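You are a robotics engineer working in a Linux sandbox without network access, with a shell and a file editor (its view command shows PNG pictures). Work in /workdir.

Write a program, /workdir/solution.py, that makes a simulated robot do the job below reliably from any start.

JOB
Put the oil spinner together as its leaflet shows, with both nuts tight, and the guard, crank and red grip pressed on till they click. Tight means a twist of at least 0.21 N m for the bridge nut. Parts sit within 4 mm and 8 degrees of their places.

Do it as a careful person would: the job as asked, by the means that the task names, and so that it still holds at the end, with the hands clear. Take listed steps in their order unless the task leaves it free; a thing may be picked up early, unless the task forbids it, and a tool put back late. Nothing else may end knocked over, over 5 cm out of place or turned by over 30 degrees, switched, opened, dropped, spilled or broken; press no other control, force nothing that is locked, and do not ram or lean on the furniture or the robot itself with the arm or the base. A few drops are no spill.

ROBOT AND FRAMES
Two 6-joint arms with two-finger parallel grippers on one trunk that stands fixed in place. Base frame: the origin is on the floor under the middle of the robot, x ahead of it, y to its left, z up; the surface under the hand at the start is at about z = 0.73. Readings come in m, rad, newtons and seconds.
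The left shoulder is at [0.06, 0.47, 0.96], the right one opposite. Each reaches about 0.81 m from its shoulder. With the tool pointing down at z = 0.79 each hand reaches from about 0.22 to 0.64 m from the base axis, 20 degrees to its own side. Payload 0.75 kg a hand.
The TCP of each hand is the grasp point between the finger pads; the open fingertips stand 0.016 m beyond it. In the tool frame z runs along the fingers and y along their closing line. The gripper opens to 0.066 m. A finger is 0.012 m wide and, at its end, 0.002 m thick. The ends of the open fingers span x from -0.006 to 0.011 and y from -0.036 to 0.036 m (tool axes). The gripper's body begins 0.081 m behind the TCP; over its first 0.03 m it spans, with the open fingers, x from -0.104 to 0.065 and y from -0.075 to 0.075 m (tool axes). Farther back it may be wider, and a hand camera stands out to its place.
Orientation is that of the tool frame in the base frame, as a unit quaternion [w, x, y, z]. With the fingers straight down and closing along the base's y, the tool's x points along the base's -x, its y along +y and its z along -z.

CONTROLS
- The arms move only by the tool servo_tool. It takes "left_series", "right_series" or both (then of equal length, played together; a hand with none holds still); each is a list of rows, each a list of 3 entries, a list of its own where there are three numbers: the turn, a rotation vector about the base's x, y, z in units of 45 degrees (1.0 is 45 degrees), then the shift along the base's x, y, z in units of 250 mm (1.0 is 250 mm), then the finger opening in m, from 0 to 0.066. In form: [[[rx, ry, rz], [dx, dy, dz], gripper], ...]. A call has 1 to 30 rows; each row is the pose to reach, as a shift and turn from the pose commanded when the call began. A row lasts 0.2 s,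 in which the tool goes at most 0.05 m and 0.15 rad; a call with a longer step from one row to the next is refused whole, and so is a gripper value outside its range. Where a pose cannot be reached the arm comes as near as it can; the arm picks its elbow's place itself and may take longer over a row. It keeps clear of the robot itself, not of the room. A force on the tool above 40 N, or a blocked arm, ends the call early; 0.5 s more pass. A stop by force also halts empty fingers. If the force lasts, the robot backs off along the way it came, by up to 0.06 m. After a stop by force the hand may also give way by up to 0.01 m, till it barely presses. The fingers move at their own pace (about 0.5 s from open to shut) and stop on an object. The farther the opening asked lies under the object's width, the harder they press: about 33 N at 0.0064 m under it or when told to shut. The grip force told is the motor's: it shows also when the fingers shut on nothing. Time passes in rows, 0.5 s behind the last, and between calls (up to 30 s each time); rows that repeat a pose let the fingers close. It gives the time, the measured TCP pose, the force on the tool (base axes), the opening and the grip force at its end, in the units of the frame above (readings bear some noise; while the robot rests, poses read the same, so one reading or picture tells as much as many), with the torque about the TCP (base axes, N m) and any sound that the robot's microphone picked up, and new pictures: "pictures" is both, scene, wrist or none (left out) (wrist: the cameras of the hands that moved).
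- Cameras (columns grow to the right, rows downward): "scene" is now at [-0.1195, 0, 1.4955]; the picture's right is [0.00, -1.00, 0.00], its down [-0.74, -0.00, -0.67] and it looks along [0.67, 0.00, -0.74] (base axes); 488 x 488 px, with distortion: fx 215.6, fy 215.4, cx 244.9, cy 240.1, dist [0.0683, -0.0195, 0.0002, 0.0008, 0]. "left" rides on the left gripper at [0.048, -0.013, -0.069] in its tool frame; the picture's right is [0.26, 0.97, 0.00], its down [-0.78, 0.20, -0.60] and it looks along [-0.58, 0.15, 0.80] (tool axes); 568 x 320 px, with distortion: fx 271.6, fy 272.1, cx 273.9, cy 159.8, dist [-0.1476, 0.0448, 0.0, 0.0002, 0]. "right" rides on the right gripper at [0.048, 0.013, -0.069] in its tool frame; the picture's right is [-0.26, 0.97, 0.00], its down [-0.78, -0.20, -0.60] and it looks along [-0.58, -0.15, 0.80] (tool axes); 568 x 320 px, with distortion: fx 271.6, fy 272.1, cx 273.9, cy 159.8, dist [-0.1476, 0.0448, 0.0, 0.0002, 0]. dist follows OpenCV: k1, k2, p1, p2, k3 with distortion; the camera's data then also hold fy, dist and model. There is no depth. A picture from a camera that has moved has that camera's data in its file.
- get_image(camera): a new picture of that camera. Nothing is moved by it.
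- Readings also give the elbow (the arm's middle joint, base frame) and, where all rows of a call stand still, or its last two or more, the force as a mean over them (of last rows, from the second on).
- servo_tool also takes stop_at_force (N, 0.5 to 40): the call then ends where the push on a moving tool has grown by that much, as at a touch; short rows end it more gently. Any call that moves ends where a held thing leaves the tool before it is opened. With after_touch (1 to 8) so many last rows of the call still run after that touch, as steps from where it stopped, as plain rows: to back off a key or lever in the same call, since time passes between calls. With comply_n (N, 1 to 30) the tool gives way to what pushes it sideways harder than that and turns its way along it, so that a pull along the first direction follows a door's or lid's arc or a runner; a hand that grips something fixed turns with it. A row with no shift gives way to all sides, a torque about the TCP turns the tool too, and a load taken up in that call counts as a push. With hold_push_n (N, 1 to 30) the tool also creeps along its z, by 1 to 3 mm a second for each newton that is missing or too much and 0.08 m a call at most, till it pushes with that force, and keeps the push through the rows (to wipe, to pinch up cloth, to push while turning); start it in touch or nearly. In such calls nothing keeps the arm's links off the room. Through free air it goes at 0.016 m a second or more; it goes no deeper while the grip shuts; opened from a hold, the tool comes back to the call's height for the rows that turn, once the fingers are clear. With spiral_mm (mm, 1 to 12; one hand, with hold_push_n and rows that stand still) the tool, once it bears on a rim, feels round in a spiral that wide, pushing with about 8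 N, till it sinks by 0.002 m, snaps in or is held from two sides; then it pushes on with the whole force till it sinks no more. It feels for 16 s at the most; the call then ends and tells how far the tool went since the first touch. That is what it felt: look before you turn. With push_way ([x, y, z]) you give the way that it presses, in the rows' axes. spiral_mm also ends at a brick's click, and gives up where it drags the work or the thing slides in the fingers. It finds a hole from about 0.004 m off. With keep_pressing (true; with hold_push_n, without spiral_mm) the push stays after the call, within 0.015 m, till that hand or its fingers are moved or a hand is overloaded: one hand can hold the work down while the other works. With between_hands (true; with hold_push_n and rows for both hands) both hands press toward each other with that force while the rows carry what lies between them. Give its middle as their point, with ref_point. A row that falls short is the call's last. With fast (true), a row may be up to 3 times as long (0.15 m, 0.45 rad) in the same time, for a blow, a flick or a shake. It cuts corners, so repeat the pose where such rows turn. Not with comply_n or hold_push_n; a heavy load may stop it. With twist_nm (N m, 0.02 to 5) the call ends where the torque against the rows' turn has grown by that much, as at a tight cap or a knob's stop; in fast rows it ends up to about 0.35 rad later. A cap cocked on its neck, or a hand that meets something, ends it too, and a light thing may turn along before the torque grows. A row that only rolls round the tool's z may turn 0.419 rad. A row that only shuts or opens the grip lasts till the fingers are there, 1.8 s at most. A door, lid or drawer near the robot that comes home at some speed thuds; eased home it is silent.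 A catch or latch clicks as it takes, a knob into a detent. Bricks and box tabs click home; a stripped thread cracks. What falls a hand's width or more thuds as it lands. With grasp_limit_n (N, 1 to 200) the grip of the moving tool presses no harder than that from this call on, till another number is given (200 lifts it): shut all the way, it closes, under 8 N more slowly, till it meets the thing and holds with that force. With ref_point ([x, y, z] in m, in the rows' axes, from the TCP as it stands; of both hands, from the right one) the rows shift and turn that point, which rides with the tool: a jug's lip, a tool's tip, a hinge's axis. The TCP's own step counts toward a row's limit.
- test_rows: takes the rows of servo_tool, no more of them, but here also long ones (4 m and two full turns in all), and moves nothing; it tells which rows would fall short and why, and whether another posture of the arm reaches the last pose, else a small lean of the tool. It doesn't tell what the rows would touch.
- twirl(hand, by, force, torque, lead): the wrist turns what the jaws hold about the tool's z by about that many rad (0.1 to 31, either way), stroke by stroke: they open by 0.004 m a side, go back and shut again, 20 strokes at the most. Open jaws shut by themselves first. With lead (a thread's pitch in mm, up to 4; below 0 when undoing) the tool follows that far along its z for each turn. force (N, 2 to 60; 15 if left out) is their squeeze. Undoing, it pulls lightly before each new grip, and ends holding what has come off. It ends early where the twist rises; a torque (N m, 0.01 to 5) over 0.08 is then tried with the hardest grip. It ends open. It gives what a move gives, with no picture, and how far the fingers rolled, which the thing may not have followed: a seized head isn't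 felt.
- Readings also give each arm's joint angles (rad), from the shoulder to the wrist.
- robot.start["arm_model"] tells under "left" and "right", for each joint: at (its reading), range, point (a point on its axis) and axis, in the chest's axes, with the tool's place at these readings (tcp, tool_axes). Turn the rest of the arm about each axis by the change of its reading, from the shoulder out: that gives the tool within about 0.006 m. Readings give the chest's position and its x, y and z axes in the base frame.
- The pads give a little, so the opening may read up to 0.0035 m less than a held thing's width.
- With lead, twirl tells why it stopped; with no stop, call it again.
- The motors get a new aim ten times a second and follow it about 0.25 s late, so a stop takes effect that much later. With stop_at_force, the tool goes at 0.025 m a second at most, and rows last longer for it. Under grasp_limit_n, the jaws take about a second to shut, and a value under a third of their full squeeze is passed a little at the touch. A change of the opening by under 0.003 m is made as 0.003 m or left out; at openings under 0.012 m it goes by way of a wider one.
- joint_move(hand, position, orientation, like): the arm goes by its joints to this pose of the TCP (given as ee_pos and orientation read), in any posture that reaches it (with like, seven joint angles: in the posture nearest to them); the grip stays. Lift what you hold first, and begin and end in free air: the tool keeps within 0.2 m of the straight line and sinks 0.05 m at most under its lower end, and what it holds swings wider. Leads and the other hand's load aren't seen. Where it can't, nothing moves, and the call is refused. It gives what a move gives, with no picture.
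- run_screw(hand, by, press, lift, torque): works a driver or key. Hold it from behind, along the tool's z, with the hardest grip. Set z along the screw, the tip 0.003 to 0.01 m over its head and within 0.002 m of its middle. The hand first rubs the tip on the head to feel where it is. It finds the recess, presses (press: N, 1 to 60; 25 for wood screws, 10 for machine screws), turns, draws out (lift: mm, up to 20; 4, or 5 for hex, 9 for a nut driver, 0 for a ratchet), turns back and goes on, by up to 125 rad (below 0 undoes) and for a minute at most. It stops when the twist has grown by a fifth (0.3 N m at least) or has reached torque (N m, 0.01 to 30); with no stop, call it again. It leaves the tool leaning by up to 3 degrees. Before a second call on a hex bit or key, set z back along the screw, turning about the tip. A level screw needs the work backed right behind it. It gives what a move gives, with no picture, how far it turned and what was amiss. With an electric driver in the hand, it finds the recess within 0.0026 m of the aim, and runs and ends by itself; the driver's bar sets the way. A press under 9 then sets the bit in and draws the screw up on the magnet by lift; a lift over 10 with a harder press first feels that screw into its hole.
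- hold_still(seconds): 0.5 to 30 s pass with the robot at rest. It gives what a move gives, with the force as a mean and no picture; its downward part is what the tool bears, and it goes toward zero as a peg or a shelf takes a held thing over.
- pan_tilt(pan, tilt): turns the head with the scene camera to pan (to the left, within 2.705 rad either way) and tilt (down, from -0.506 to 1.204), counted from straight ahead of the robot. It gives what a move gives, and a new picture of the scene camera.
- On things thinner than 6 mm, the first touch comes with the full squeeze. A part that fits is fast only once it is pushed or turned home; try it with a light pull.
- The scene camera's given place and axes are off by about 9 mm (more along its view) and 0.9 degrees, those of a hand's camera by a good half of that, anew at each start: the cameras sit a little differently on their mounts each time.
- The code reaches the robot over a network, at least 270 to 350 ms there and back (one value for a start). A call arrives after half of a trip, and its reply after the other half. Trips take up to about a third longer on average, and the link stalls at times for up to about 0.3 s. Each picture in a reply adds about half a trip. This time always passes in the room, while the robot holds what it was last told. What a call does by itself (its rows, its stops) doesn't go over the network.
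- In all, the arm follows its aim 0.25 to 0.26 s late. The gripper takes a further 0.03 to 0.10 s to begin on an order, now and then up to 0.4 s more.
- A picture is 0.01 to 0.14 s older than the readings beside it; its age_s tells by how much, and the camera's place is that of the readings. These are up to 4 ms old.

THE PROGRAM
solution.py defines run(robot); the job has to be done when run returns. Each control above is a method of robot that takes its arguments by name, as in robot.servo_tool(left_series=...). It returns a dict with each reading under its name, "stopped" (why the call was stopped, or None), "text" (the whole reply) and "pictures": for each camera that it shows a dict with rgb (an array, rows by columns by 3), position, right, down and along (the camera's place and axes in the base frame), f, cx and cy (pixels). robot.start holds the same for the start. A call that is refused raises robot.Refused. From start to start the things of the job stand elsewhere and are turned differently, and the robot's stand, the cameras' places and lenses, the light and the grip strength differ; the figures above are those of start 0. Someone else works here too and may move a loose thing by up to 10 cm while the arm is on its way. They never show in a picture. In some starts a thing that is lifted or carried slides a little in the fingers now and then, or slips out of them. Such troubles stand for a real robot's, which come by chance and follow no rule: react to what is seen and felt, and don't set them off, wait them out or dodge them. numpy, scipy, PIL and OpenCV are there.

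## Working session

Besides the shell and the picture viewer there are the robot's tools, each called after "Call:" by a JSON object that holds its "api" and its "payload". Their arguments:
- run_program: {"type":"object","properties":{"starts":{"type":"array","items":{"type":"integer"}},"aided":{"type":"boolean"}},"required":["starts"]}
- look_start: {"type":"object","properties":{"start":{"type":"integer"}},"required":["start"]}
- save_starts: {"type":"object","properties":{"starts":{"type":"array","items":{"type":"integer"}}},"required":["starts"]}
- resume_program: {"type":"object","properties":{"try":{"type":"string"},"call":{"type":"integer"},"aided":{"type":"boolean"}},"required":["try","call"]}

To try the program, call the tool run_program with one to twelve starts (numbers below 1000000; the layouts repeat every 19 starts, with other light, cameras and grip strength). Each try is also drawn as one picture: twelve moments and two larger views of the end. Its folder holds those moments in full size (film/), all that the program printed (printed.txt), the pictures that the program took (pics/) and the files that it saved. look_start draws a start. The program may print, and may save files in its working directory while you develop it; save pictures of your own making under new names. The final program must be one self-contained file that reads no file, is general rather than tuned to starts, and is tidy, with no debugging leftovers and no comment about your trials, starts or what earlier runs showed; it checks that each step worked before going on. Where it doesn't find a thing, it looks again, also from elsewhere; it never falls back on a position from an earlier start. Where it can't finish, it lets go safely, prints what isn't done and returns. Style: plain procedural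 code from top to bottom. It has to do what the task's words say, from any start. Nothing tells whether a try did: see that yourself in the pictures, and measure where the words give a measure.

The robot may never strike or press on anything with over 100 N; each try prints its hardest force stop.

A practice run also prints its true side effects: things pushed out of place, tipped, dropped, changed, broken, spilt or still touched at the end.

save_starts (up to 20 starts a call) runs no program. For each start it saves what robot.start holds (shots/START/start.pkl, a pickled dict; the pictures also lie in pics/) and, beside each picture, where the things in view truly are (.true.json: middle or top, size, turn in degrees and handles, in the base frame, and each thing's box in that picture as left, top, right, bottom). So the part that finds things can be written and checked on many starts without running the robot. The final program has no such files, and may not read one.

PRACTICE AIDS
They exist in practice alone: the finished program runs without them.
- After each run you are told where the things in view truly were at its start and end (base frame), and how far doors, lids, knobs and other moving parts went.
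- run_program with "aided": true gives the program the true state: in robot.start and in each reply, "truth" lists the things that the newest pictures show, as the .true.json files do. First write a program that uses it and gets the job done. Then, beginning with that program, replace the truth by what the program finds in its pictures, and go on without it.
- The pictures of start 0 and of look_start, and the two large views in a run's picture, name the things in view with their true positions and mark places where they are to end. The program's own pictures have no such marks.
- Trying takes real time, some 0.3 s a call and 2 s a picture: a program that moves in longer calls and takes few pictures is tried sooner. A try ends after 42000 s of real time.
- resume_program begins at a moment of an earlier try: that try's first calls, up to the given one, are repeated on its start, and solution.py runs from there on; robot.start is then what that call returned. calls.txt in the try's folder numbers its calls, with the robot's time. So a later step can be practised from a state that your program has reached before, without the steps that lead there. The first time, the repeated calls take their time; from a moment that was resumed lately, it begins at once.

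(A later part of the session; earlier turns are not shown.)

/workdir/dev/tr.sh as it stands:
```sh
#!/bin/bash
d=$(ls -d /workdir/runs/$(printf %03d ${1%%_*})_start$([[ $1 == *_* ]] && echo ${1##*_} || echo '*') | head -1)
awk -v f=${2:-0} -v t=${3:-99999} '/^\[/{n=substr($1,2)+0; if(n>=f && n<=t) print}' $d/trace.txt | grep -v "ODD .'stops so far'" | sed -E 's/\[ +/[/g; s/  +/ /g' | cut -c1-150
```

Call:
{"api": "run_program", "payload": {"starts": [43,38,42,53,40,45], "aided": true}}

```text
start 43: the program ran to its end; ended at 2733 s after 1215 calls; force stops 2, the hardest at 75 N; side effects: none; picture: runs/029_start43/film.png
truly, at the start (base frame, m): drip cup middle [0.53, 0.394, 0.75], turned 54.0 degrees; oil pan middle [0.273, 0.198, 0.752], turned 180.0 degrees; thrust bush middle [0.296, 0.407, 0.742], turned -139.0 degrees; spin basket middle [0.268, -0.235, 0.797], turned -90.0 degrees; spinner lid middle [0.443, -0.245, 0.75], turned -90.0 degrees; bridge bar middle [0.238, -0.03, 0.744], turned -90.0 degrees; top bearing middle [0.297, 0.322, 0.748], turned 39.0 degrees; splash guard middle [0.443, 0.195, 0.771], turned -90.0 degrees; bridge nut middle [0.28, -0.412, 0.745], turned 2.0 degrees; bridge nut middle [0.288, -0.467, 0.742], turned -29.0 degrees; crank middle [0.364, -0.384, 0.752], turned -123.0 degrees; crank grip middle [0.349, -0.453, 0.749], turned -114.0 degrees; spinner base middle [0.409, -0.03, 0.827], turned -90.0 degrees; beige work board middle [0.358, -0.03, 0.738], turned -90.0 degrees; spinner leaflet middle [0.658, -0.076, 0.863], turned -85.0 degrees
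truly, at the end (base frame, m): drip cup middle [0.531, 0.394, 0.749], turned 51.0 degrees; oil pan middle [0.377, -0.095, 0.796], turned -129.0 degrees; spin basket middle [0.387, -0.103, 0.869], turned -40.0 degrees; spinner lid middle [0.382, -0.243, 0.758], turned -155.0 degrees; bridge bar middle [0.388, -0.104, 0.896], turned -129.0 degrees; top bearing middle [0.387, -0.103, 0.902], turned 130.0 degrees; splash guard middle [0.443, 0.195, 0.771], turned -90.0 degrees; bridge nut middle [0.28, -0.412, 0.745], turned 2.0 degrees; bridge nut middle [0.288, -0.467, 0.741], turned -30.0 degrees; crank middle [0.41, -0.104, 0.93], turned -90.0 degrees; crank grip middle [0.327, -0.225, 0.754], turned -163.0 degrees; bag spout middle [0.478, -0.555, 0.763], turned -90.0 degrees; spill dish middle [0.638, -0.585, 0.743], turned -90.0 degrees; spacer sleeve middle [0.533, -0.625, 0.797], turned -90.0 degrees; spinner leaflet middle [0.658, -0.076, 0.863], turned -85.0 degrees; spinner base middle [0.368, -0.088, 0.827], turned -129.0 degrees
pan: the pan is not where it was; looking again
crank: the crank sticks; looking again
crank: the right arm stopped short: stopped in row 17 (right hand): the held thing left the tool; the commanded pose is now the measured one; looking again
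crank: the right arm stopped short: stopped in row 20 (right hand): the force on the tool passed its limit at 75 N (the readings are from after the stop); the commanded pose is now the measured one; looking again
crank: the right arm stopped short: stopped in row 10 (right hand): the force on the tool passed its limit at 44 N (the readings are from after the stop); the commanded pose is now the measured one; looking again
crank: the crank is not to be seen; looking again
crank: the crank is not to be seen; looking again
crank: the crank is not to be seen; looking again
crank: the crank is not to be seen; looking again
crank: the crank is not to be seen; looking again
crank: the crank is not to be seen; looking again
crank: the right arm stopped short: out of reach; looking again
crank: the crank is not to be seen; looking again
~~~^^^^^^^^^^^^
  File "solution.py", line 2078, in job
    install(name)
    ~~~~~~~^^^^^^
  File "solution.py", line 2003, in f
    r = g(*a, **k)
  File "solution.py", line 1821, in install
    raise RuntimeError(mishap or f'the {name} does not go home')
RuntimeError: the crank is not to be seen

start 38: the program ran to its end; ended at 1983 s after 1043 calls; force stops 4, the hardest at 57 N; side effects: spinner bridge is still touched; picture: runs/029_start38/film.png
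truly, at the start (base frame, m): drip cup middle [0.434, 0.447, 0.751], turned 114.0 degrees; oil pan middle [0.273, 0.248, 0.752], turned 180.0 degrees; thrust bush middle [0.32, 0.446, 0.745], turned 177.0 degrees; spin basket middle [0.239, -0.172, 0.797], turned -167.0 degrees; spinner lid middle [0.443, -0.195, 0.75], turned -90.0 degrees; bridge bar middle [0.238, 0.02, 0.744], turned -90.0 degrees; top bearing middle [0.497, 0.422, 0.748], turned -14.0 degrees; splash guard middle [0.438, 0.265, 0.771], turned 81.0 degrees; bridge nut middle [0.248, -0.305, 0.745], turned -90.0 degrees; bridge nut middle [0.299, -0.417, 0.742], turned -20.0 degrees; crank middle [0.317, -0.289, 0.752], turned 147.0 degrees; crank grip middle [0.517, -0.345, 0.749], turned 26.0 degrees; spinner base middle [0.409, 0.02, 0.827], turned -90.0 degrees; beige work board middle [0.358, 0.02, 0.738], turned -90.0 degrees; spinner leaflet middle [0.662, 0.054, 0.863], turned -91.0 degrees
truly, at the end (base frame, m): drip cup middle [0.434, 0.447, 0.751], turned 114.0 degrees; oil pan middle [0.426, 0.074, 0.796], turned -64.0 degrees; spin basket middle [0.437, 0.079, 0.869], turned 165.0 degrees; spinner lid middle [0.443, -0.195, 0.75], turned -90.0 degrees; bridge bar middle [0.438, 0.078, 0.896], turned -64.0 degrees; top bearing middle [0.437, 0.079, 0.905], turned -12.0 degrees; splash guard middle [0.423, 0.308, 0.771], turned 79.0 degrees; bridge nut middle [0.248, -0.305, 0.745], turned -90.0 degrees; bridge nut middle [0.299, -0.419, 0.741], turned -26.0 degrees; crank middle [0.458, 0.089, 0.93], turned -64.0 degrees; crank grip middle [0.341, -0.132, 0.754], turned 113.0 degrees; spinner base middle [0.415, 0.069, 0.827], turned -64.0 degrees; bag spout middle [0.478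, -0.505, 0.763], turned -90.0 degrees; beige work board middle [0.358, 0.02, 0.738], turned -90.0 degrees; spacer sleeve middle [0.533, -0.575, 0.797], turned -90.0 degrees; spinner leaflet middle [0.662, 0.054, 0.863], turned -91.0 degrees
crank: the left arm stopped short: stopped in row 2 (left hand): the force on the tool passed its limit at 41 N (the readings are from after the stop); the commanded pose is now the measured one; looking again
crank: the left arm stopped short: stopped in row 2 (left hand): the force on the tool passed its limit at 40 N (the readings are from after the stop); the commanded pose is now the measured one; looking again
crank: the crank sticks; looking again
crank: the left arm stopped short: stopped in row 15 (left hand): the held thing left the tool; the commanded pose is now the measured one; looking again
crank: the left arm stopped short: stopped in row 11 (left hand): the force on the tool passed its limit at 51 N (the readings are from after the stop); the commanded pose is now the measured one; looking again
crank: the left arm stopped short: stopped in row 13 (left hand): the force on the tool passed its limit at 57 N (the readings are from after the stop); the commanded pose is now the measured one; looking again
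tion.py", line 1821, in install
    raise RuntimeError(mishap or f'the {name} does not go home')
RuntimeError: the left arm stopped short: stopped in row 13 (left hand): the force on the tool passed its limit at 57 N (the readings are from after the stop); the commanded pose is now the measured one

start 42: the program ran to its end; ended at 2127 s after 929 calls; force stops 10, the hardest at 54 N; side effects: spinner base is still touched; spinner crank is still touched; picture: runs/029_start42/film.png
truly, at the start (base frame, m): drip cup middle [0.566, 0.304, 0.751], turned 61.0 degrees; oil pan middle [0.323, 0.198, 0.752], turned 180.0 degrees; thrust bush middle [0.286, 0.362, 0.745], turned 84.0 degrees; spin basket middle [0.318, -0.235, 0.797], turned -90.0 degrees; spinner lid middle [0.479, -0.276, 0.75], turned 178.0 degrees; bridge bar middle [0.288, -0.03, 0.744], turned -90.0 degrees; top bearing middle [0.385, 0.316, 0.748], turned 63.0 degrees; splash guard middle [0.493, 0.195, 0.771], turned -90.0 degrees; bridge nut middle [0.314, -0.326, 0.745], turned 39.0 degrees; bridge nut middle [0.285, -0.467, 0.742], turned 42.0 degrees; crank middle [0.411, -0.404, 0.752], turned 26.0 degrees; crank grip middle [0.528, -0.52, 0.741], turned 57.0 degrees; spinner base middle [0.458, -0.03, 0.827], turned -90.0 degrees; beige work board middle [0.408, -0.03, 0.738], turned -90.0 degrees; spinner leaflet middle [0.711, 0.038, 0.863], turned -96.0 degrees
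truly, at the end (base frame, m): drip cup middle [0.566, 0.304, 0.751], turned 61.0 degrees; oil pan middle [0.462, -0.12, 0.817], turned -116.0 degrees; thrust bush middle [0.473, -0.127, 0.824], turned -46.0 degrees; spin basket middle [0.347, -0.204, 0.842], turned 4.0 degrees; spinner lid middle [0.469, -0.299, 0.75], turned 179.0 degrees; bridge bar middle [0.344, -0.207, 0.871], turned -13.0 degrees; top bearing middle [0.342, -0.208, 0.878], turned 97.0 degrees; splash guard middle [0.493, 0.195, 0.771], turned -90.0 degrees; bridge nut middle [0.314, -0.326, 0.745], turned 39.0 degrees; bridge nut middle [0.285, -0.468, 0.741], turned 42.0 degrees; crank middle [0.358, -0.225, 0.903], turned -125.0 degrees; spinner base middle [0.448, -0.122, 0.847], turned -115.0 degrees; beige work board middle [0.408, -0.03, 0.738], turned -90.0 degrees; bag spout middle [0.528, -0.554, 0.763], turned -90.0 degrees; spacer sleeve middle [0.583, -0.625, 0.797], turned -90.0 degrees
 one; looking again
crank: the right arm stopped short: stopped in row 12 (right hand): the force on the tool passed its limit at 46 N (the readings are from after the stop); the commanded pose is now the measured one; looking again
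crank: the right arm stopped short: stopped in row 12 (right hand): the force on the tool passed its limit at 48 N (the readings are from after the stop); the commanded pose is now the measured one; looking again
crank: the right arm stopped short: stopped in row 13 (right hand): the force on the tool passed its limit at 50 N (the readings are from after the stop); the commanded pose is now the measured one; looking again
crank: the right arm stopped short: stopped in row 13 (right hand): the force on the tool passed its limit at 48 N (the readings are from after the stop); the commanded pose is now the measured one; looking again
crank: the right arm stopped short: stopped in row 13 (right hand): the force on the tool passed its limit at 53 N (the readings are from after the stop); the commanded pose is now the measured one; looking again
crank: the right arm stopped short: stopped in row 12 (right hand): the force on the tool passed its limit at 51 N (the readings are from after the stop); the commanded pose is now the measured one; looking again
crank: the right arm stopped short: stopped in row 12 (right hand): the force on the tool passed its limit at 54 N (the readings are from after the stop); the commanded pose is now the measured one; looking again
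crank: the right arm stopped short: stopped in row 12 (right hand): the force on the tool passed its limit at 54 N (the readings are from after the stop); the commanded pose is now the measured one; looking again
crank: the right arm stopped short: stopped in row 7 (right hand): the force on the tool passed its limit at 41 N (the readings are from after the stop); the commanded pose is now the measured one; looking again
crank: the crank is not to be seen; looking again
crank: the right arm stopped short: stopped in row 14 (right hand): the force on the tool passed its limit at 47 N (the readings are from after the stop); the commanded pose is now the measured one; looking again
on.py", line 1821, in install
    raise RuntimeError(mishap or f'the {name} does not go home')
RuntimeError: the right arm stopped short: stopped in row 14 (right hand): the force on the tool passed its limit at 47 N (the readings are from after the stop); the commanded pose is now the measured one

start 53: the program ran to its end; ended at 881 s after 409 calls; force stops 0; side effects: none; picture: runs/029_start53/film.png
truly, at the start (base frame, m): drip cup middle [0.31, 0.331, 0.751], turned -70.0 degrees; oil pan middle [0.373, 0.198, 0.752], turned -180.0 degrees; thrust bush middle [0.436, 0.31, 0.745], turned -134.0 degrees; spin basket middle [0.368, -0.235, 0.797], turned -90.0 degrees; spinner lid middle [0.549, -0.264, 0.75], turned -171.0 degrees; bridge bar middle [0.338, -0.03, 0.744], turned -90.0 degrees; top bearing middle [0.444, 0.443, 0.74], turned -171.0 degrees; splash guard middle [0.543, 0.195, 0.771], turned -90.0 degrees; bridge nut middle [0.373, -0.335, 0.745], turned 23.0 degrees; bridge nut middle [0.391, -0.444, 0.745], turned 36.0 degrees; crank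 middle [0.485, -0.388, 0.752], turned 92.0 degrees; crank grip middle [0.485, -0.554, 0.741], turned -89.0 degrees; beige work board middle [0.458, -0.03, 0.738], turned -90.0 degrees; spinner base middle [0.509, -0.03, 0.827], turned -90.0 degrees
truly, at the end (base frame, m): drip cup middle [0.31, 0.331, 0.751], turned -70.0 degrees; oil pan middle [0.52, -0.03, 0.796], turned -90.0 degrees; spin basket middle [0.533, -0.03, 0.869], turned -40.0 degrees; spinner lid middle [0.549, -0.264, 0.75], turned -171.0 degrees; bridge bar middle [0.532, -0.03, 0.896], turned -90.0 degrees; top bearing middle [0.355, 0.098, 0.751], turned 125.0 degrees; splash guard middle [0.543, 0.195, 0.771], turned -90.0 degrees; bridge nut middle [0.373, -0.335, 0.745], turned 23.0 degrees; bridge nut middle [0.391, -0.444, 0.745], turned 36.0 degrees; crank middle [0.485, -0.388, 0.752], turned 92.0 degrees; crank grip middle [0.459, -0.182, 0.754], turned 55.0 degrees; beige work board middle [0.458, -0.03, 0.738], turned -90.0 degrees; spinner base middle [0.508, -0.03, 0.827], turned -90.0 degrees; bag spout middle [0.578, -0.555, 0.763], turned -90.0 degrees; spinner leaflet middle [0.755, -0.106, 0.863], turned -87.0 degrees
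rve([hand_view(hand)], [name]), f'the {name} did not stay where it was put')
    ~~~~~~^^^^^^^^^^^^^^^^^^^^^^^^^^^^^^^^^^^^^^^^^^^^^^^^^^^^^^^^^^^^^^^^^^^^^^^^^^^^^^^^^
  File "solution.py", line 88, in expect
    raise RuntimeError(complaint)
RuntimeError: the bearing did not stay where it was put

start 40: the program ran to its end; ended at 1789 s after 857 calls; force stops 0; side effects: none; picture: runs/029_start40/film.png
truly, at the start (base frame, m): drip cup middle [0.587, 0.353, 0.751], turned -96.0 degrees; oil pan middle [0.423, 0.248, 0.752], turned 180.0 degrees; thrust bush middle [0.646, 0.369, 0.745], turned -15.0 degrees; spin basket middle [0.418, -0.185, 0.797], turned -90.0 degrees; spinner lid middle [0.568, -0.188, 0.75], turned 12.0 degrees; bridge bar middle [0.388, 0.02, 0.744], turned -90.0 degrees; top bearing middle [0.517, 0.384, 0.748], turned 73.0 degrees; splash guard middle [0.596, 0.226, 0.771], turned -81.0 degrees; bridge nut middle [0.448, -0.277, 0.745], turned 41.0 degrees; bridge nut middle [0.374, -0.367, 0.745], turned -90.0 degrees; crank middle [0.513, -0.366, 0.752], turned 71.0 degrees; crank grip middle [0.586, -0.299, 0.749], turned 144.0 degrees; beige work board middle [0.508, 0.02, 0.738], turned -90.0 degrees; spinner base middle [0.559, 0.02, 0.827], turned -90.0 degrees
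truly, at the end (base frame, m): drip cup middle [0.587, 0.353, 0.751], turned -96.0 degrees; oil pan middle [0.569, 0.021, 0.796], turned -91.0 degrees; spin basket middle [0.583, 0.021, 0.869], turned 127.0 degrees; spinner lid middle [0.568, -0.188, 0.75], turned 12.0 degrees; bridge bar middle [0.583, 0.02, 0.896], turned -90.0 degrees; top bearing middle [0.583, 0.021, 0.902], turned 60.0 degrees; splash guard middle [0.596, 0.226, 0.771], turned -81.0 degrees; bridge nut middle [0.448, -0.277, 0.745], turned 41.0 degrees; bridge nut middle [0.374, -0.367, 0.745], turned -90.0 degrees; crank middle [0.602, 0.007, 0.93], turned -125.0 degrees; crank grip middle [0.514, 0.302, 0.754], turned 43.0 degrees; spinner base middle [0.558, 0.021, 0.827], turned -90.0 degrees; beige work board middle [0.508, 0.02, 0.738], turned -90.0 degrees; spinner leaflet middle [0.802, -0.028, 0.863], turned -92.0 degrees
pan: the pan does not go on; looking again
pan: the pan sticks; looking again
crank: the crank sticks; looking again
crank: the crank sticks; looking again
crank: the crank sticks; looking again
crank: the crank sticks; looking again
crank: the crank sticks; looking again
crank: the crank sticks; looking again
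 ~~~^^^^^^^^^^^^
  File "solution.py", line 2078, in job
    install(name)
    ~~~~~~~^^^^^^
  File "solution.py", line 2003, in f
    r = g(*a, **k)
  File "solution.py", line 1821, in install
    raise RuntimeError(mishap or f'the {name} does not go home')
RuntimeError: the crank does not go home

start 45: the program ran to its end; ended at 1780 s after 853 calls; force stops 3, the hardest at 41 N; side effects: spinner bearing is still touched; spinner crank is still touched; picture: runs/029_start45/film.png
truly, at the start (base frame, m): drip cup middle [0.57, 0.49, 0.751], turned 96.0 degrees; oil pan middle [0.423, 0.348, 0.752], turned 180.0 degrees; thrust bush middle [0.519, 0.504, 0.745], turned -142.0 degrees; spin basket middle [0.418, -0.085, 0.797], turned -90.0 degrees; spinner lid middle [0.603, -0.082, 0.75], turned 87.0 degrees; bridge bar middle [0.378, 0.091, 0.744], turned -92.0 degrees; top bearing middle [0.37, 0.492, 0.748], turned 110.0 degrees; splash guard middle [0.593, 0.345, 0.771], turned -90.0 degrees; bridge nut middle [0.423, -0.202, 0.745], turned 93.0 degrees; bridge nut middle [0.411, -0.318, 0.742], turned 74.0 degrees; crank middle [0.502, -0.263, 0.752], turned 140.0 degrees; crank grip middle [0.634, -0.274, 0.749], turned -90.0 degrees; beige work board middle [0.508, 0.12, 0.738], turned -90.0 degrees; spinner base middle [0.559, 0.12, 0.827], turned -90.0 degrees
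truly, at the end (base frame, m): oil pan middle [0.578, 0.11, 0.796], turned -95.0 degrees; spin basket middle [0.418, -0.058, 0.829], turned -78.0 degrees; spinner lid middle [0.603, -0.082, 0.75], turned 87.0 degrees; bridge bar middle [0.42, -0.06, 0.826], turned -126.0 degrees; top bearing middle [0.424, -0.071, 0.858], turned 148.0 degrees; splash guard middle [0.593, 0.345, 0.771], turned -90.0 degrees; bridge nut middle [0.423, -0.202, 0.745], turned 93.0 degrees; bridge nut middle [0.411, -0.319, 0.741], turned 70.0 degrees; crank middle [0.444, -0.097, 0.874], turned -140.0 degrees; crank grip middle [0.376, 0.235, 0.754], turned -62.0 degrees; beige work board middle [0.508, 0.12, 0.738], turned -90.0 degrees; spinner base middle [0.566, 0.112, 0.827], turned -95.0 degrees; bag spout middle [0.628, -0.405, 0.763], turned -90.0 degrees
pan: the left arm stopped short: stopped in row 9 (left hand): the held thing left the tool; the commanded pose is now the measured one; looking again
crank: the left arm stopped short: stopped in row 2 (left hand): the force on the tool passed its limit at 40 N (the readings are from after the stop); the commanded pose is now the measured one; looking again
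crank: the crank sticks; looking again
crank: the left arm stopped short: stopped in row 11 (left hand): the arm was blocked; the commanded pose is now the measured one; looking again
crank: the left arm stopped short: stopped in row 23 (left hand): the force on the tool passed its limit at 40 N (the readings are from after the stop); the commanded pose is now the measured one; looking again
crank: the left hand is held up; looking again
crank: the left arm stopped short: stopped in row 9 (left hand): the force on the tool passed its limit at 41 N (the readings are from after the stop); the commanded pose is now the measured one; looking again
crank: the left hand is held up; looking again
crank: the left hand is held up; looking again
crank: the left hand is held up; looking again
crank: the left hand is held up; looking again
   ~~~^^^^^^^^^^^^
  File "solution.py", line 2078, in job
    install(name)
    ~~~~~~~^^^^^^
  File "solution.py", line 2003, in f
    r = g(*a, **k)
  File "solution.py", line 1821, in install
    raise RuntimeError(mishap or f'the {name} does not go home')
RuntimeError: the left hand is held up
```

```bash
cd /workdir; for s in 43 40 38 42 45; do echo "== $s"; grep -E "VARIANT|RELEASED|shove_down" runs/029_start$s/log.txt; done; for s in 38 42; do n=$(grep "VARIANT" runs/029_start$s/log.txt | head -1 | sed -E 's/^\[([0-9]+).*/\1/');  dev/tr.sh 29_$s $((n-9)) $((n+22)) | grep -v "^\[[0-9]*\] basket"; done
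```

```text
== 43
[411] VARIANT 0 bearing[433, -30, 934]T1 basket[433, -30, 869]T0
[422] RELEASED bearing[433, -30, 933]T1 basket[433, -30, 869]T0 184.50861185528407
[455] shove_down 24 False left [-0.5 -0.9  3.2] bearing[433, -30, 903]T1 basket[433, -30, 869]T0
[463] RELEASED bearing[433, -30, 903]T1 basket[433, -30, 869]T0 154.2352563196939
[480] shove_down 24 True left [-0.7 -1.2 -1.2] bearing[433, -30, 903]T1 basket[433, -30, 869]T0
[489] RELEASED bearing[433, -30, 903]T1 basket[433, -30, 869]T0 154.2974250384181
== 40
[505] VARIANT 0 bearing[582, 21, 934]T1 basket[583, 21, 869]T0
[516] RELEASED bearing[583, 21, 934]T1 basket[583, 21, 869]T0 185.36207845497418
[551] shove_down 24 False left [ 0.3 -0.4  3.1] bearing[582, 21, 903]T1 basket[582, 21, 869]T0
[560] RELEASED bearing[583, 20, 903]T1 basket[583, 20, 869]T0 153.8557283489575
[588] shove_down 24 True left [-1.3  2.8  4.5] bearing[581, 23, 903]T3 basket[582, 22, 869]T1
[597] RELEASED bearing[582, 21, 902]T3 basket[582, 21, 869]T0 153.57664815424508
== 38
[410] VARIANT 1 bearing[432, 22, 935]T0 basket[433, 20, 869]T0
[428] shove_down 24 False left [-1.1  0.3  6.7] bearing[432, 20, 928]T10 basket[433, 21, 869]T1
[438] RELEASED bearing[433, 19, 928]T10 basket[433, 20, 869]T0 179.62473687458655
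[472] shove_down 24 False left [-1.5  0.2  8.5] bearing[433, 19, 914]T3 basket[433, 19, 869]T0
[480] RELEASED bearing[433, 20, 914]T3 basket[433, 20, 869]T0 164.71010706890763
[508] shove_down 24 True left [-1.6  0.6  7. ] bearing[432, 20, 907]T2 basket[432, 20, 869]T1
[516] RELEASED bearing[433, 20, 907]T1 basket[433, 20, 869]T0 158.28198130474
== 42
[435] VARIANT 2 bearing[483, -30, 935]T1 basket[483, -30, 869]T0
[462] shove_down 9 True left [-1.3  0.6 14.1] bearing[482, -29, 914]T2 basket[483, -30, 869]T1
[481] shove_down 21 True left [-2.   1.9  5.7] bearing[481, -28, 906]T3 basket[482, -29, 869]T1
[492] RELEASED bearing[483, -30, 906]T2 basket[483, -30, 869]T0 156.56308407306727
[514] shove_down 24 False left [-0.  -0.5  5.1] bearing[483, -30, 905]T2 basket[483, -30, 869]T0
[522] RELEASED bearing[483, -30, 905]T2 basket[483, -30, 869]T0 155.71654754705406
[549] shove_down 24 True left [-0.6 -1.5  5.6] bearing[482, -31, 905]T2 basket[482, -31, 869]T1
[557] RELEASED bearing[483, -29, 905]T3 basket[483, -29, 869]T0 155.23204199346105
== 45
[441] VARIANT 2 bearing[584, 120, 934]T1 basket[583, 120, 869]T0
[482] shove_down 9 True left [-0.7  0.3  4.7] bearing[582, 120, 904]T0 basket[582, 120, 869]T1
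[500] shove_down 21 True left [-0.3  1.8  4.1] bearing[582, 122, 904]T2 basket[582, 121, 869]T1
[511] RELEASED bearing[583, 120, 904]T1 basket[583, 120, 869]T0 154.86410296658713
[532] shove_down 24 False left [ 0.5 -0.3 -1.5] bearing[583, 120, 904]T1 basket[583, 120, 869]T0
[542] RELEASED bearing[583, 120, 904]T1 basket[583, 120, 869]T0 154.78878430690654
[561] shove_down 24 True left [ 0.9 -2.5 -0.8] bearing[583, 120, 904]T1 basket[583, 120, 869]T0
[571] RELEASED bearing[583, 120, 904]T1 basket[583, 120, 869]T0 154.6597974100506
[401] l settle want [0.6 0.3 3.1] miss [-0.9 0.1 -0.9] 0.3d z=193.0 F [8.5 -9.3 -1.4] 
[402] l settle want [0.9 -0.1 0.9] miss [-0.9 0.1 -0.9] 0.3d z=193.0 F [8.1 -8.1 -1.5] 
[403] l settle want [0.9 -0.1 0.9] miss [-0.7 0.2 0.0] 0.3d z=193.9 F [8.3 -9.5 0.5] 
[404] l feed want [0.4 -0.1 -3.0] miss [0.5 -0.7 3.4] 0.5d z=194.3 F [0.7 0.1 0.6] 
[405] l feed want [-0.1 0.4 -2.0] miss [-0.3 1.0 -1.2] 0.5d z=191.1 F [-6.5 7.1 -2.2] push 3 bearing[433, 22, 940]T1
[406] l feed want [0.1 -0.4 -3.0] miss [0.1 0.2 -0.7] 0.2d z=187.4 F [9.2 -11.7 -0.2] 
[407] l feed want [0.0 -0.2 -1.8] miss [-0.6 0.3 1.4] 0.2d z=187.0 F [-8.5 9.0 -1.7] 
[408] l feed want [0.4 -0.4 -1.4] miss [-0.6 0.4 0.6] 0.3d z=186.2 F [-3.0 1.6 2.9] push 3 bearing[432, 22, 935]T0
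[411] l shove_down want [0.9 -1.7 -2.5] miss [0.4 -0.5 1.7] 0.3d z=185.4 F [-6.7 7.1 4.8] push 6 bearing[433, 20, 934]T0
[412] l shove_down want [0.0 -0.0 -2.5] miss [0.2 -0.1 2.4] 0.3d z=185.3 F [-3.3 4.8 9.1] push 6 bearing[434, 19, 934]T0
[413] l shove_down want [0.0 -0.0 -2.5] miss [-0.2 0.2 2.0] 0.3d z=184.8 F [-5.0 6.4 10.9] push 9 bearing[433, 20, 933]T0
[414] l shove_down want [0.0 0.0 -2.5] miss [-1.2 0.9 2.2] 0.4d z=184.5 F [6.5 -6.5 11.3] push 12 bearing[433, 20, 933]T0
[415] l shove_down want [0.6 -0.6 -2.5] miss [-0.6 0.9 2.0] 0.2d z=183.9 F [4.9 -5.3 16.8] push 15 bearing[432, 21, 932]T0
[416] l shove_down want [0.6 -0.9 -2.5] miss [-0.1 0.3 -2.0] 0.4d z=179.5 F [-4.3 5.7 17.8] push 18 bearing[433, 20, 931]T2
[417] l shove_down want [0.2 -0.3 -2.5] miss [-0.7 0.4 2.4] 0.2d z=179.4 F [3.1 -5.1 14.6] push 15 bearing[432, 20, 931]T2
[418] l shove_down want [0.5 -0.6 -2.5] miss [-0.7 0.0 -1.7] 0.6d z=175.2 F [3.4 -3.6 20.2] push 18 bearing[432, 20, 929]T9
[419] l shove_down want [0.6 -0.3 -2.5] miss [-0.7 0.3 2.1] 0.5d z=174.9 F [9.3 -9.6 13.8] push 15 bearing[432, 20, 929]T8
[420] l shove_down want [0.7 -0.3 -2.5] miss [-1.5 -0.3 -9.6] 1.0d z=162.7 F [1.2 -1.2 14.0] push 18 bearing[432, 20, 929]T10
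[421] l shove_down want [1.4 -0.0 -2.5] miss [-1.4 -0.0 2.1] 0.2d z=162.3 F [7.1 -7.9 13.7] push 15 bearing[432, 20, 928]T10
[422] l shove_down want [1.4 0.0 -2.5] miss [-0.5 0.1 -2.5] 0.2d z=157.4 F [1.9 -2.0 16.9] push 18 bearing[432, 20, 929]T10
[423] l shove_down want [0.5 -0.1 -2.5] miss [-0.5 0.1 2.4] 0.2d z=157.3 F [7.6 -9.1 15.3] push 15 bearing[432, 20, 929]T10
[424] l shove_down want [0.5 -0.1 -2.5] miss [-0.3 0.0 2.5] 0.2d z=157.3 F [-5.9 6.2 18.6] push 18 bearing[432, 20, 928]T10
[425] l shove_down want [0.3 -0.0 -2.5] miss [-0.3 0.0 2.6] 0.2d z=157.4 F [-0.5 0.7 23.2] push 21 bearing[432, 20, 928]T10
[426] l shove_down want [0.3 -0.0 -2.5] miss [-0.4 0.2 2.5] 0.1d z=157.4 F [0.7 -0.9 25.2] push 24 bearing[432, 20, 928]T10
[427] l shove_down want [0.4 -0.1 -2.5] miss [-0.1 0.2 2.3] 0.3d z=157.1 F [7.2 -7.2 33.3] push 24 bearing[432, 20, 928]T10
[428] l shove_down want [0.2 -0.1 -2.5] miss [-0.4 -0.0 2.7] 0.2d z=157.4 F [-5.4 6.5 24.1] push 24 bearing[432, 20, 928]T10
[430] >> let_go bearing
[431] l EASE moved [-0.2 -0.8 -0.2] open 23.2 F [5.5 -7.7 2.3] T [25. 12. -1.] lag [-2 -4 7 2 -4 -2]
[432] l SET_GRIP moved [0.9 -0.9 0.0] open 40.3 F [4.0 -4.3 -0.2] T [16. 8. -1.] lag [-2 -4 5 2 3 -2]
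[426] l settle want [0.2 0.9 -2.3] miss [-0.2 -0.9 2.4] 0.3d z=195.2 F [-5.5 4.8 -1.9] 
[427] l settle want [0.2 0.9 -2.4] miss [-0.6 -1.3 5.7] 0.4d z=198.5 F [-10.4 9.5 -2.7] 
[428] l settle want [0.6 1.3 -5.7] miss [0.9 -1.1 4.9] 0.7d z=197.7 F [4.0 -2.9 3.0] 
[429] l settle want [-0.9 1.1 -4.9] miss [2.0 0.4 2.5] 0.7d z=195.2 F [5.1 -4.0 0.3] 
[430] l settle want [-2.0 -0.4 -2.5] miss [-0.6 0.9 -3.5] 0.4d z=189.2 F [-6.6 5.3 -0.4] 
[431] l feed want [0.4 -0.7 -3.0] miss [0.3 0.2 0.8] 0.4d z=187.1 F [9.6 -8.0 0.8] 
[432] l feed want [-0.1 -0.2 -2.6] miss [-0.3 -0.4 1.0] 0.3d z=185.4 F [11.0 -9.6 0.8] 
[433] l feed want [-0.0 -0.0 -1.0] miss [0.2 -0.1 0.9] 0.3d z=185.3 F [1.6 -1.3 1.2] 
[436] l shove_down want [-0.0 -0.0 -2.5] miss [-0.4 0.2 1.6] 0.3d z=184.4 F [4.0 -2.4 6.6] push 6 bearing[483, -30, 934]T3
[437] l shove_down want [0.0 -0.0 -2.5] miss [-0.4 0.2 1.5] 0.4d z=183.4 F [-8.2 6.4 6.8] push 6 bearing[483, -30, 933]T1
[438] l shove_down want [0.1 -0.0 -2.5] miss [-1.3 -0.0 2.4] 0.4d z=183.3 F [10.0 -8.2 7.6] push 6 bearing[481, -30, 933]T1
[439] l shove_down want [1.2 -0.2 -2.5] miss [-0.7 0.7 0.9] 0.7d z=181.7 F [-6.3 5.0 10.0] push 9 bearing[481, -29, 931]T2
[440] l shove_down want [0.8 -0.4 -2.5] miss [-1.6 0.2 2.4] 0.6d z=181.6 F [8.6 -8.3 10.4] push 9 bearing[481, -30, 931]T3
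[441] l shove_down want [1.5 -0.4 -2.5] miss [-0.4 0.7 1.2] 0.4d z=180.2 F [-7.8 5.0 11.2] push 9 bearing[482, -29, 930]T1
[442] l shove_down want [0.6 -0.4 -2.5] miss [-1.6 -0.1 2.4] 0.2d z=180.1 F [8.3 -7.1 9.8] push 9 bearing[481, -29, 930]T1
[443] l shove_down want [1.5 -0.3 -2.5] miss [0.4 0.1 1.4] 0.5d z=179.0 F [-6.5 5.5 10.3] push 9 bearing[483, -30, 929]T3
[444] l shove_down want [0.0 -0.0 -2.5] miss [-0.2 0.0 2.3] 0.5d z=178.8 F [9.0 -6.5 10.9] push 9 bearing[483, -30, 928]T2
[445] l shove_down want [0.0 0.0 -2.5] miss [-0.7 0.6 1.4] 0.5d z=177.7 F [-4.1 3.0 10.5] push 9 bearing[482, -29, 927]T1
[446] l shove_down want [0.6 -0.4 -2.5] miss [-1.1 -0.0 2.1] 0.5d z=177.3 F [5.8 -5.8 8.7] push 9 bearing[481, -29, 927]T1
[447] l shove_down want [1.0 -0.2 -2.5] miss [0.1 0.4 1.0] 0.7d z=175.8 F [-6.8 4.8 10.0] push 9 bearing[482, -30, 925]T2
[448] l shove_down want [0.1 -0.1 -2.5] miss [-1.1 0.4 2.4] 0.6d z=175.7 F [8.6 -9.2 10.2] push 9 bearing[482, -29, 925]T2
[449] l shove_down want [1.0 -0.5 -2.5] miss [-0.0 0.1 1.1] 0.5d z=174.3 F [-7.1 6.3 10.6] push 9 bearing[483, -29, 924]T1
[450] l shove_down want [0.1 -0.0 -2.5] miss [-1.3 -0.0 2.3] 0.7d z=174.2 F [8.9 -9.7 8.7] push 9 bearing[481, -29, 924]T2
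[451] l shove_down want [1.2 -0.2 -2.5] miss [0.1 0.5 1.2] 0.6d z=172.8 F [-6.7 5.0 10.6] push 9 bearing[482, -30, 922]T2
[452] l shove_down want [0.1 -0.1 -2.5] miss [-0.7 0.4 2.2] 0.4d z=172.5 F [8.5 -7.3 11.9] push 9 bearing[482, -30, 922]T2
[453] l shove_down want [0.6 -0.4 -2.5] miss [0.1 0.0 1.3] 0.5d z=171.4 F [-6.9 6.1 10.5] push 9 bearing[483, -29, 921]T1
[454] l shove_down want [0.0 -0.0 -2.5] miss [-1.6 -0.1 2.3] 0.6d z=171.2 F [0.3 -1.1 7.7] push 9 bearing[481, -29, 920]T2
[455] l shove_down want [1.5 -0.3 -2.5] miss [0.2 1.0 0.8] 0.8d z=169.5 F [-6.3 5.4 10.9] push 9 bearing[483, -29, 919]T2
[456] l shove_down want [0.2 -0.4 -2.5] miss [-1.9 0.3 2.6] 0.5d z=169.6 F [4.8 -5.5 10.6] push 9 bearing[481, -29, 919]T2
[457] l shove_down want [1.6 -0.7 -2.5] miss [0.1 0.0 0.8] 0.5d z=167.9 F [-5.1 5.5 11.4] push 9 bearing[483, -29, 918]T1
```

```bash
cd /workdir && t(){ dev/tr.sh $1 $2 $3 | grep -v "^\[[0-9]*\] basket" | sed -E 's/shove_down want \[[^]]*\]//; s/bearing//' ; }; t 29_43 436 480; echo; t 29_40 528 552; echo; t 29_45 442 500 | awk 'NR%2==0'
```

```text
[436] r  miss [-0.0 0.5 1.6] 0.2d z=182.9 F [4.7 3.6 13.9] push 6 [433, -29, 932]T1
[437] r  miss [0.0 0.0 2.5] 0.2d z=182.9 F [-1.9 -2.6 12.3] push 6 [433, -29, 932]T1
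[438] r  miss [-0.1 -0.4 0.5] 0.1d z=180.9 F [3.7 2.7 14.6] push 9 [433, -30, 930]T2
[439] r  miss [-0.1 -0.2 2.2] 0.1d z=180.6 F [5.5 5.2 14.2] push 9 [433, -30, 930]T2
[440] r  miss [-0.8 -0.8 -1.2] 0.4d z=176.9 F [4.5 2.4 16.0] push 12 [433, -30, 926]T2
[441] r  miss [-0.9 -0.4 -1.3] 0.4d z=173.1 F [3.5 1.8 15.3] push 12 [433, -30, 922]T2
[442] r  miss [-0.8 -1.0 0.1] 0.4d z=170.7 F [6.3 7.6 12.1] push 12 [433, -31, 920]T2
[443] r  miss [-0.4 -0.5 0.9] 0.2d z=169.1 F [4.0 3.9 15.3] push 12 [433, -30, 918]T1
[444] r  miss [-0.4 -0.2 -1.8] 0.3d z=164.8 F [-0.8 -0.6 13.8] push 12 [433, -30, 914]T2
[445] r  miss [-0.3 -0.2 2.5] 0.2d z=164.8 F [7.1 6.5 11.5] push 9 [433, -30, 914]T1
[446] r  miss [-0.6 -0.5 -1.1] 0.2d z=161.1 F [-3.8 -4.1 12.6] push 12 [433, -30, 911]T1
[447] r  miss [-0.6 -0.9 -4.2] 0.7d z=154.4 F [3.9 3.7 15.3] push 12 [433, -31, 904]T2
[448] r  miss [-0.7 -0.5 2.4] 0.2d z=154.3 F [4.6 4.6 10.6] push 9 [433, -30, 904]T1
[449] r  miss [-0.2 -0.5 2.1] 0.2d z=153.9 F [-4.2 -4.7 16.3] push 12 [433, -30, 904]T1
[450] r  miss [-0.2 -0.3 2.5] 0.2d z=153.9 F [-0.4 -1.2 19.6] push 15 [433, -30, 903]T1
[451] r  miss [-0.2 -0.4 2.4] 0.2d z=153.8 F [-6.4 -7.1 21.4] push 18 [433, -30, 903]T1
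[452] r  miss [-0.1 -0.2 2.6] 0.3d z=153.9 F [1.1 -0.1 26.8] push 21 [433, -30, 903]T1
[453] r  miss [-0.3 -0.2 2.4] 0.3d z=153.8 F [-5.6 -5.0 26.5] push 24 [433, -30, 903]T1
[454] r  miss [-0.0 -0.2 2.4] 0.3d z=153.7 F [-0.6 -1.1 33.1] push 24 [433, -30, 903]T1
[455] r  miss [-0.1 -0.2 2.6] 0.3d z=153.8 F [-1.2 -0.8 33.6] push 24 [433, -30, 903]T1
[455] >> let_go 
[456] r EASE moved [-0.0 0.5 0.5] open 28.5 F [5.1 5.3 4.2] T [-25. 10. 3.] lag [0 0 6 0 -3 2]
[457] r SET_GRIP moved [0.8 0.8 -0.4] open 40.5 F [5.5 5.7 2.1] T [-15. 5. 7.] lag [0 0 2 0 6 2]
[458] r glide want [0.2 -3.0 20.6] miss [-0.8 0.9 -5.1] 0.6d z=187.7 F [1.2 1.2 -3.8] 
[459] r glide want [1.0 -3.9 25.7] miss [-1.4 0.2 -1.5] 0.4d z=211.9 F [0.7 1.8 -3.2] 
[459] >> inspect 
[470] r glide want [0.1 1.8 -11.4] miss [1.2 -0.6 2.8] 0.4d z=201.1 F [2.8 1.2 3.3] 
[471] r glide want [-1.0 2.4 -14.2] miss [0.1 -0.9 2.8] 0.3d z=189.7 F [0.6 0.9 3.2] 
[472] r glide want [-0.0 2.7 -14.2] miss [1.2 0.3 0.8] 0.2d z=176.3 F [1.5 1.6 2.5] 
[474] r settle want [-1.3 -0.3 -4.8] miss [1.0 -0.2 1.1] 0.3d z=172.6 F [1.2 0.1 3.0] 
[475] r settle want [-1.0 0.2 -1.1] miss [-0.9 1.3 0.8] 0.4d z=172.3 F [-3.1 -2.8 -0.4] 
[476] r settle want [0.9 -1.3 -0.8] miss [0.2 -0.4 -0.5] 0.3d z=171.0 F [1.3 2.6 1.5] 
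[477] r SET_GRIP moved [-0.1 0.1 0.0] open 33.3 F [-0.5 -0.8 1.0] T [-1. -10. 4.] lag [-1 5 3 -1 0 -3]
[478] r  miss [-0.3 -0.2 1.8] 2.7d z=153.9 F [7.4 7.1 8.4] push 6 [433, -30, 903]T1
[479] r  miss [0.2 -0.5 -0.1] 3.0d z=151.3 F [-5.0 -6.0 11.2] push 9 [433, -30, 903]T1
[480] r  miss [-0.3 -0.5 0.6] 2.9d z=149.4 F [1.0 0.8 14.5] push 9 [433, -30, 903]T1
[480] >> let_go 

[529] l settle want [0.4 -1.1 -6.8] miss [1.3 0.4 3.2] 0.5d z=205.7 F [-6.2 4.1 0.9] 
[530] l settle want [-1.3 -0.4 -3.2] miss [1.0 0.2 -0.1] 0.3d z=202.3 F [-9.3 5.9 -0.4] 
[531] l settle want [-1.0 -0.2 0.1] miss [0.7 -0.2 1.9] 0.0d z=204.3 F [-6.9 4.1 -0.1] 
[532] l SET_GRIP moved [-0.0 -0.4 0.1] open 29.0 F [-1.6 1.6 -0.2] T [-2. 19. -10.] lag [0 4 0 6 0 -6]
[533] l  miss [-0.4 -0.7 -0.3] 0.4d z=182.7 F [6.7 -4.3 13.6] push 6 [583, 21, 932]T1
[534] l  miss [-0.0 0.1 2.4] 0.4d z=182.6 F [-7.8 3.0 9.3] push 6 [583, 21, 932]T1
[535] l  miss [0.0 -0.2 2.0] 0.4d z=182.1 F [-1.7 1.4 13.1] push 9 [583, 21, 931]T1
[536] l  miss [-0.9 0.8 -5.5] 0.8d z=174.1 F [-5.0 1.9 11.7] push 12 [582, 21, 923]T2
[537] l  miss [-0.0 -0.3 2.2] 0.1d z=173.8 F [10.0 -5.4 10.3] push 9 [582, 21, 923]T1
[538] l  miss [-0.5 0.7 -6.6] 0.7d z=164.7 F [3.9 -2.6 14.7] push 12 [581, 22, 914]T1
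[539] l  miss [-0.1 0.2 1.4] 0.3d z=163.6 F [11.4 -7.1 10.1] push 9 [581, 22, 912]T1
[540] l  miss [0.3 -0.1 2.2] 0.5d z=163.3 F [0.9 -0.5 12.3] push 9 [582, 21, 912]T1
[541] l  miss [-0.6 0.2 -2.1] 0.3d z=158.7 F [4.1 -2.3 13.8] push 12 [582, 22, 908]T1
[542] l  miss [-0.1 0.0 1.0] 0.3d z=157.2 F [0.9 -1.9 14.5] push 9 [581, 22, 906]T1
[543] l  miss [-0.0 0.2 0.2] 0.2d z=154.9 F [1.9 -1.6 14.0] push 9 [582, 22, 904]T1
[544] l  miss [-0.1 -0.2 1.7] 0.3d z=154.1 F [-2.2 2.0 14.4] push 9 [582, 21, 903]T1
[545] l  miss [0.4 -0.3 2.3] 0.4d z=153.9 F [6.6 -2.2 19.2] push 12 [582, 21, 903]T1
[546] l  miss [0.1 -0.1 2.5] 0.3d z=153.9 F [-9.2 5.0 18.3] push 15 [582, 21, 903]T1
[547] l  miss [0.5 -0.2 2.2] 0.3d z=153.6 F [-5.2 4.8 24.6] push 18 [582, 21, 903]T1
[548] l  miss [-0.0 -0.1 2.5] 0.3d z=153.6 F [-4.1 2.5 26.7] push 21 [582, 21, 903]T1
[549] l  miss [0.3 -0.1 2.3] 0.6d z=153.4 F [9.9 -3.5 34.7] push 24 [582, 21, 903]T1
[550] l  miss [-0.1 0.1 2.5] 0.6d z=153.4 F [-4.6 3.6 30.8] push 24 [582, 21, 903]T1
[551] l  miss [-0.2 0.0 2.6] 0.3d z=153.5 F [-13.3 6.9 27.2] push 24 [582, 21, 903]T1
[551] >> let_go 
[552] l EASE moved [-0.1 -0.0 0.6] open 29.0 F [10.1 -4.9 2.8] T [13. 1. -16.] lag [0 2 -5 -9 3 6]

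[443] l  miss [0.2 -0.3 0.3] 0.5d z=182.9 F [-9.3 3.9 7.0] push 9 [583, 120, 932]T0
[445] l  miss [0.8 -0.5 1.1] 0.4d z=181.2 F [-9.5 2.6 8.0] push 9 [583, 120, 930]T2
[447] l  miss [0.4 -0.4 1.6] 0.4d z=179.9 F [-9.7 2.9 6.9] push 9 [584, 120, 929]T1
[449] l  miss [0.7 -0.9 1.5] 0.7d z=178.1 F [-9.2 2.7 8.2] push 9 [583, 120, 927]T2
[451] l  miss [0.4 -0.6 1.3] 0.3d z=176.0 F [-10.0 3.1 8.1] push 9 [583, 120, 925]T1
[453] l  miss [0.9 -0.3 1.4] 0.4d z=174.2 F [-8.6 2.6 8.4] push 9 [583, 120, 923]T2
[455] l  miss [-0.0 -0.2 1.4] 0.6d z=172.6 F [-9.5 2.2 7.4] push 9 [583, 120, 922]T1
[457] l  miss [1.1 0.6 1.4] 0.6d z=171.2 F [-8.7 3.2 7.2] push 9 [583, 120, 920]T2
[459] l  miss [0.7 -0.3 1.1] 0.6d z=169.4 F [-9.2 3.2 8.4] push 9 [583, 120, 918]T1
[461] l  miss [1.1 -0.4 1.2] 0.3d z=167.9 F [-9.4 3.5 8.9] push 9 [584, 120, 917]T2
[463] l  miss [0.3 -0.4 1.3] 0.5d z=166.1 F [-9.9 3.7 7.7] push 9 [583, 120, 915]T1
[465] l  miss [0.4 0.6 1.2] 0.5d z=164.6 F [-8.1 2.9 7.5] push 9 [583, 120, 914]T2
[467] l  miss [0.8 -0.2 1.7] 0.2d z=163.1 F [-9.3 2.5 9.2] push 9 [583, 120, 912]T1
[469] l  miss [0.4 0.7 1.2] 0.4d z=161.4 F [-7.6 2.6 6.6] push 9 [583, 120, 911]T2
[471] l  miss [0.4 0.1 1.4] 0.5d z=160.0 F [-7.8 2.3 8.3] push 9 [583, 121, 909]T2
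[473] l  miss [0.6 0.1 1.6] 0.6d z=158.6 F [-9.6 1.5 8.5] push 9 [583, 120, 908]T2
[475] l  miss [-0.2 -0.2 1.2] 0.6d z=156.5 F [-7.3 0.8 7.3] push 9 [582, 121, 906]T2
[477] l  miss [0.5 0.6 1.8] 0.7d z=155.7 F [-7.5 2.8 8.5] push 9 [582, 120, 904]T1
[479] l  miss [0.3 0.9 2.3] 0.5d z=155.1 F [-8.5 2.1 9.3] push 9 [582, 121, 904]T2
[481] l  miss [0.2 -0.8 2.3] 0.6d z=155.2 F [-9.6 2.6 8.9] push 9 [582, 119, 904]T1
[483] l  miss [-0.3 0.2 2.6] 0.7d z=155.4 F [12.1 -4.9 4.8] push 6 [582, 120, 904]T1
[485] l  miss [-1.2 0.3 2.6] 0.4d z=155.4 F [0.4 -1.3 9.0] push 12 [581, 121, 904]T2
[487] l  miss [-0.7 1.6 2.9] 0.5d z=155.3 F [4.2 -2.4 15.8] push 18 [582, 121, 904]T1
[489] l  miss [-0.8 0.5 2.9] 1.0d z=155.2 F [10.3 -4.8 19.1] push 21 [581, 121, 904]T2
[491] l  miss [-0.3 1.5 2.7] 0.7d z=155.0 F [8.1 -2.0 18.5] push 21 [581, 121, 904]T1
[493] l  miss [-1.1 0.6 2.9] 0.7d z=155.1 F [9.0 -3.5 18.3] push 21 [581, 121, 904]T3
[495] l  miss [0.0 1.7 2.9] 0.7d z=155.0 F [7.2 -2.6 19.7] push 21 [582, 121, 904]T1
[497] l  miss [-0.9 1.0 2.9] 0.9d z=155.3 F [8.3 -4.6 19.2] push 21 [581, 122, 904]T3
[499] l  miss [-0.6 1.8 2.6] 1.0d z=154.9 F [9.9 -4.4 18.7] push 21 [582, 121, 904]T1
```

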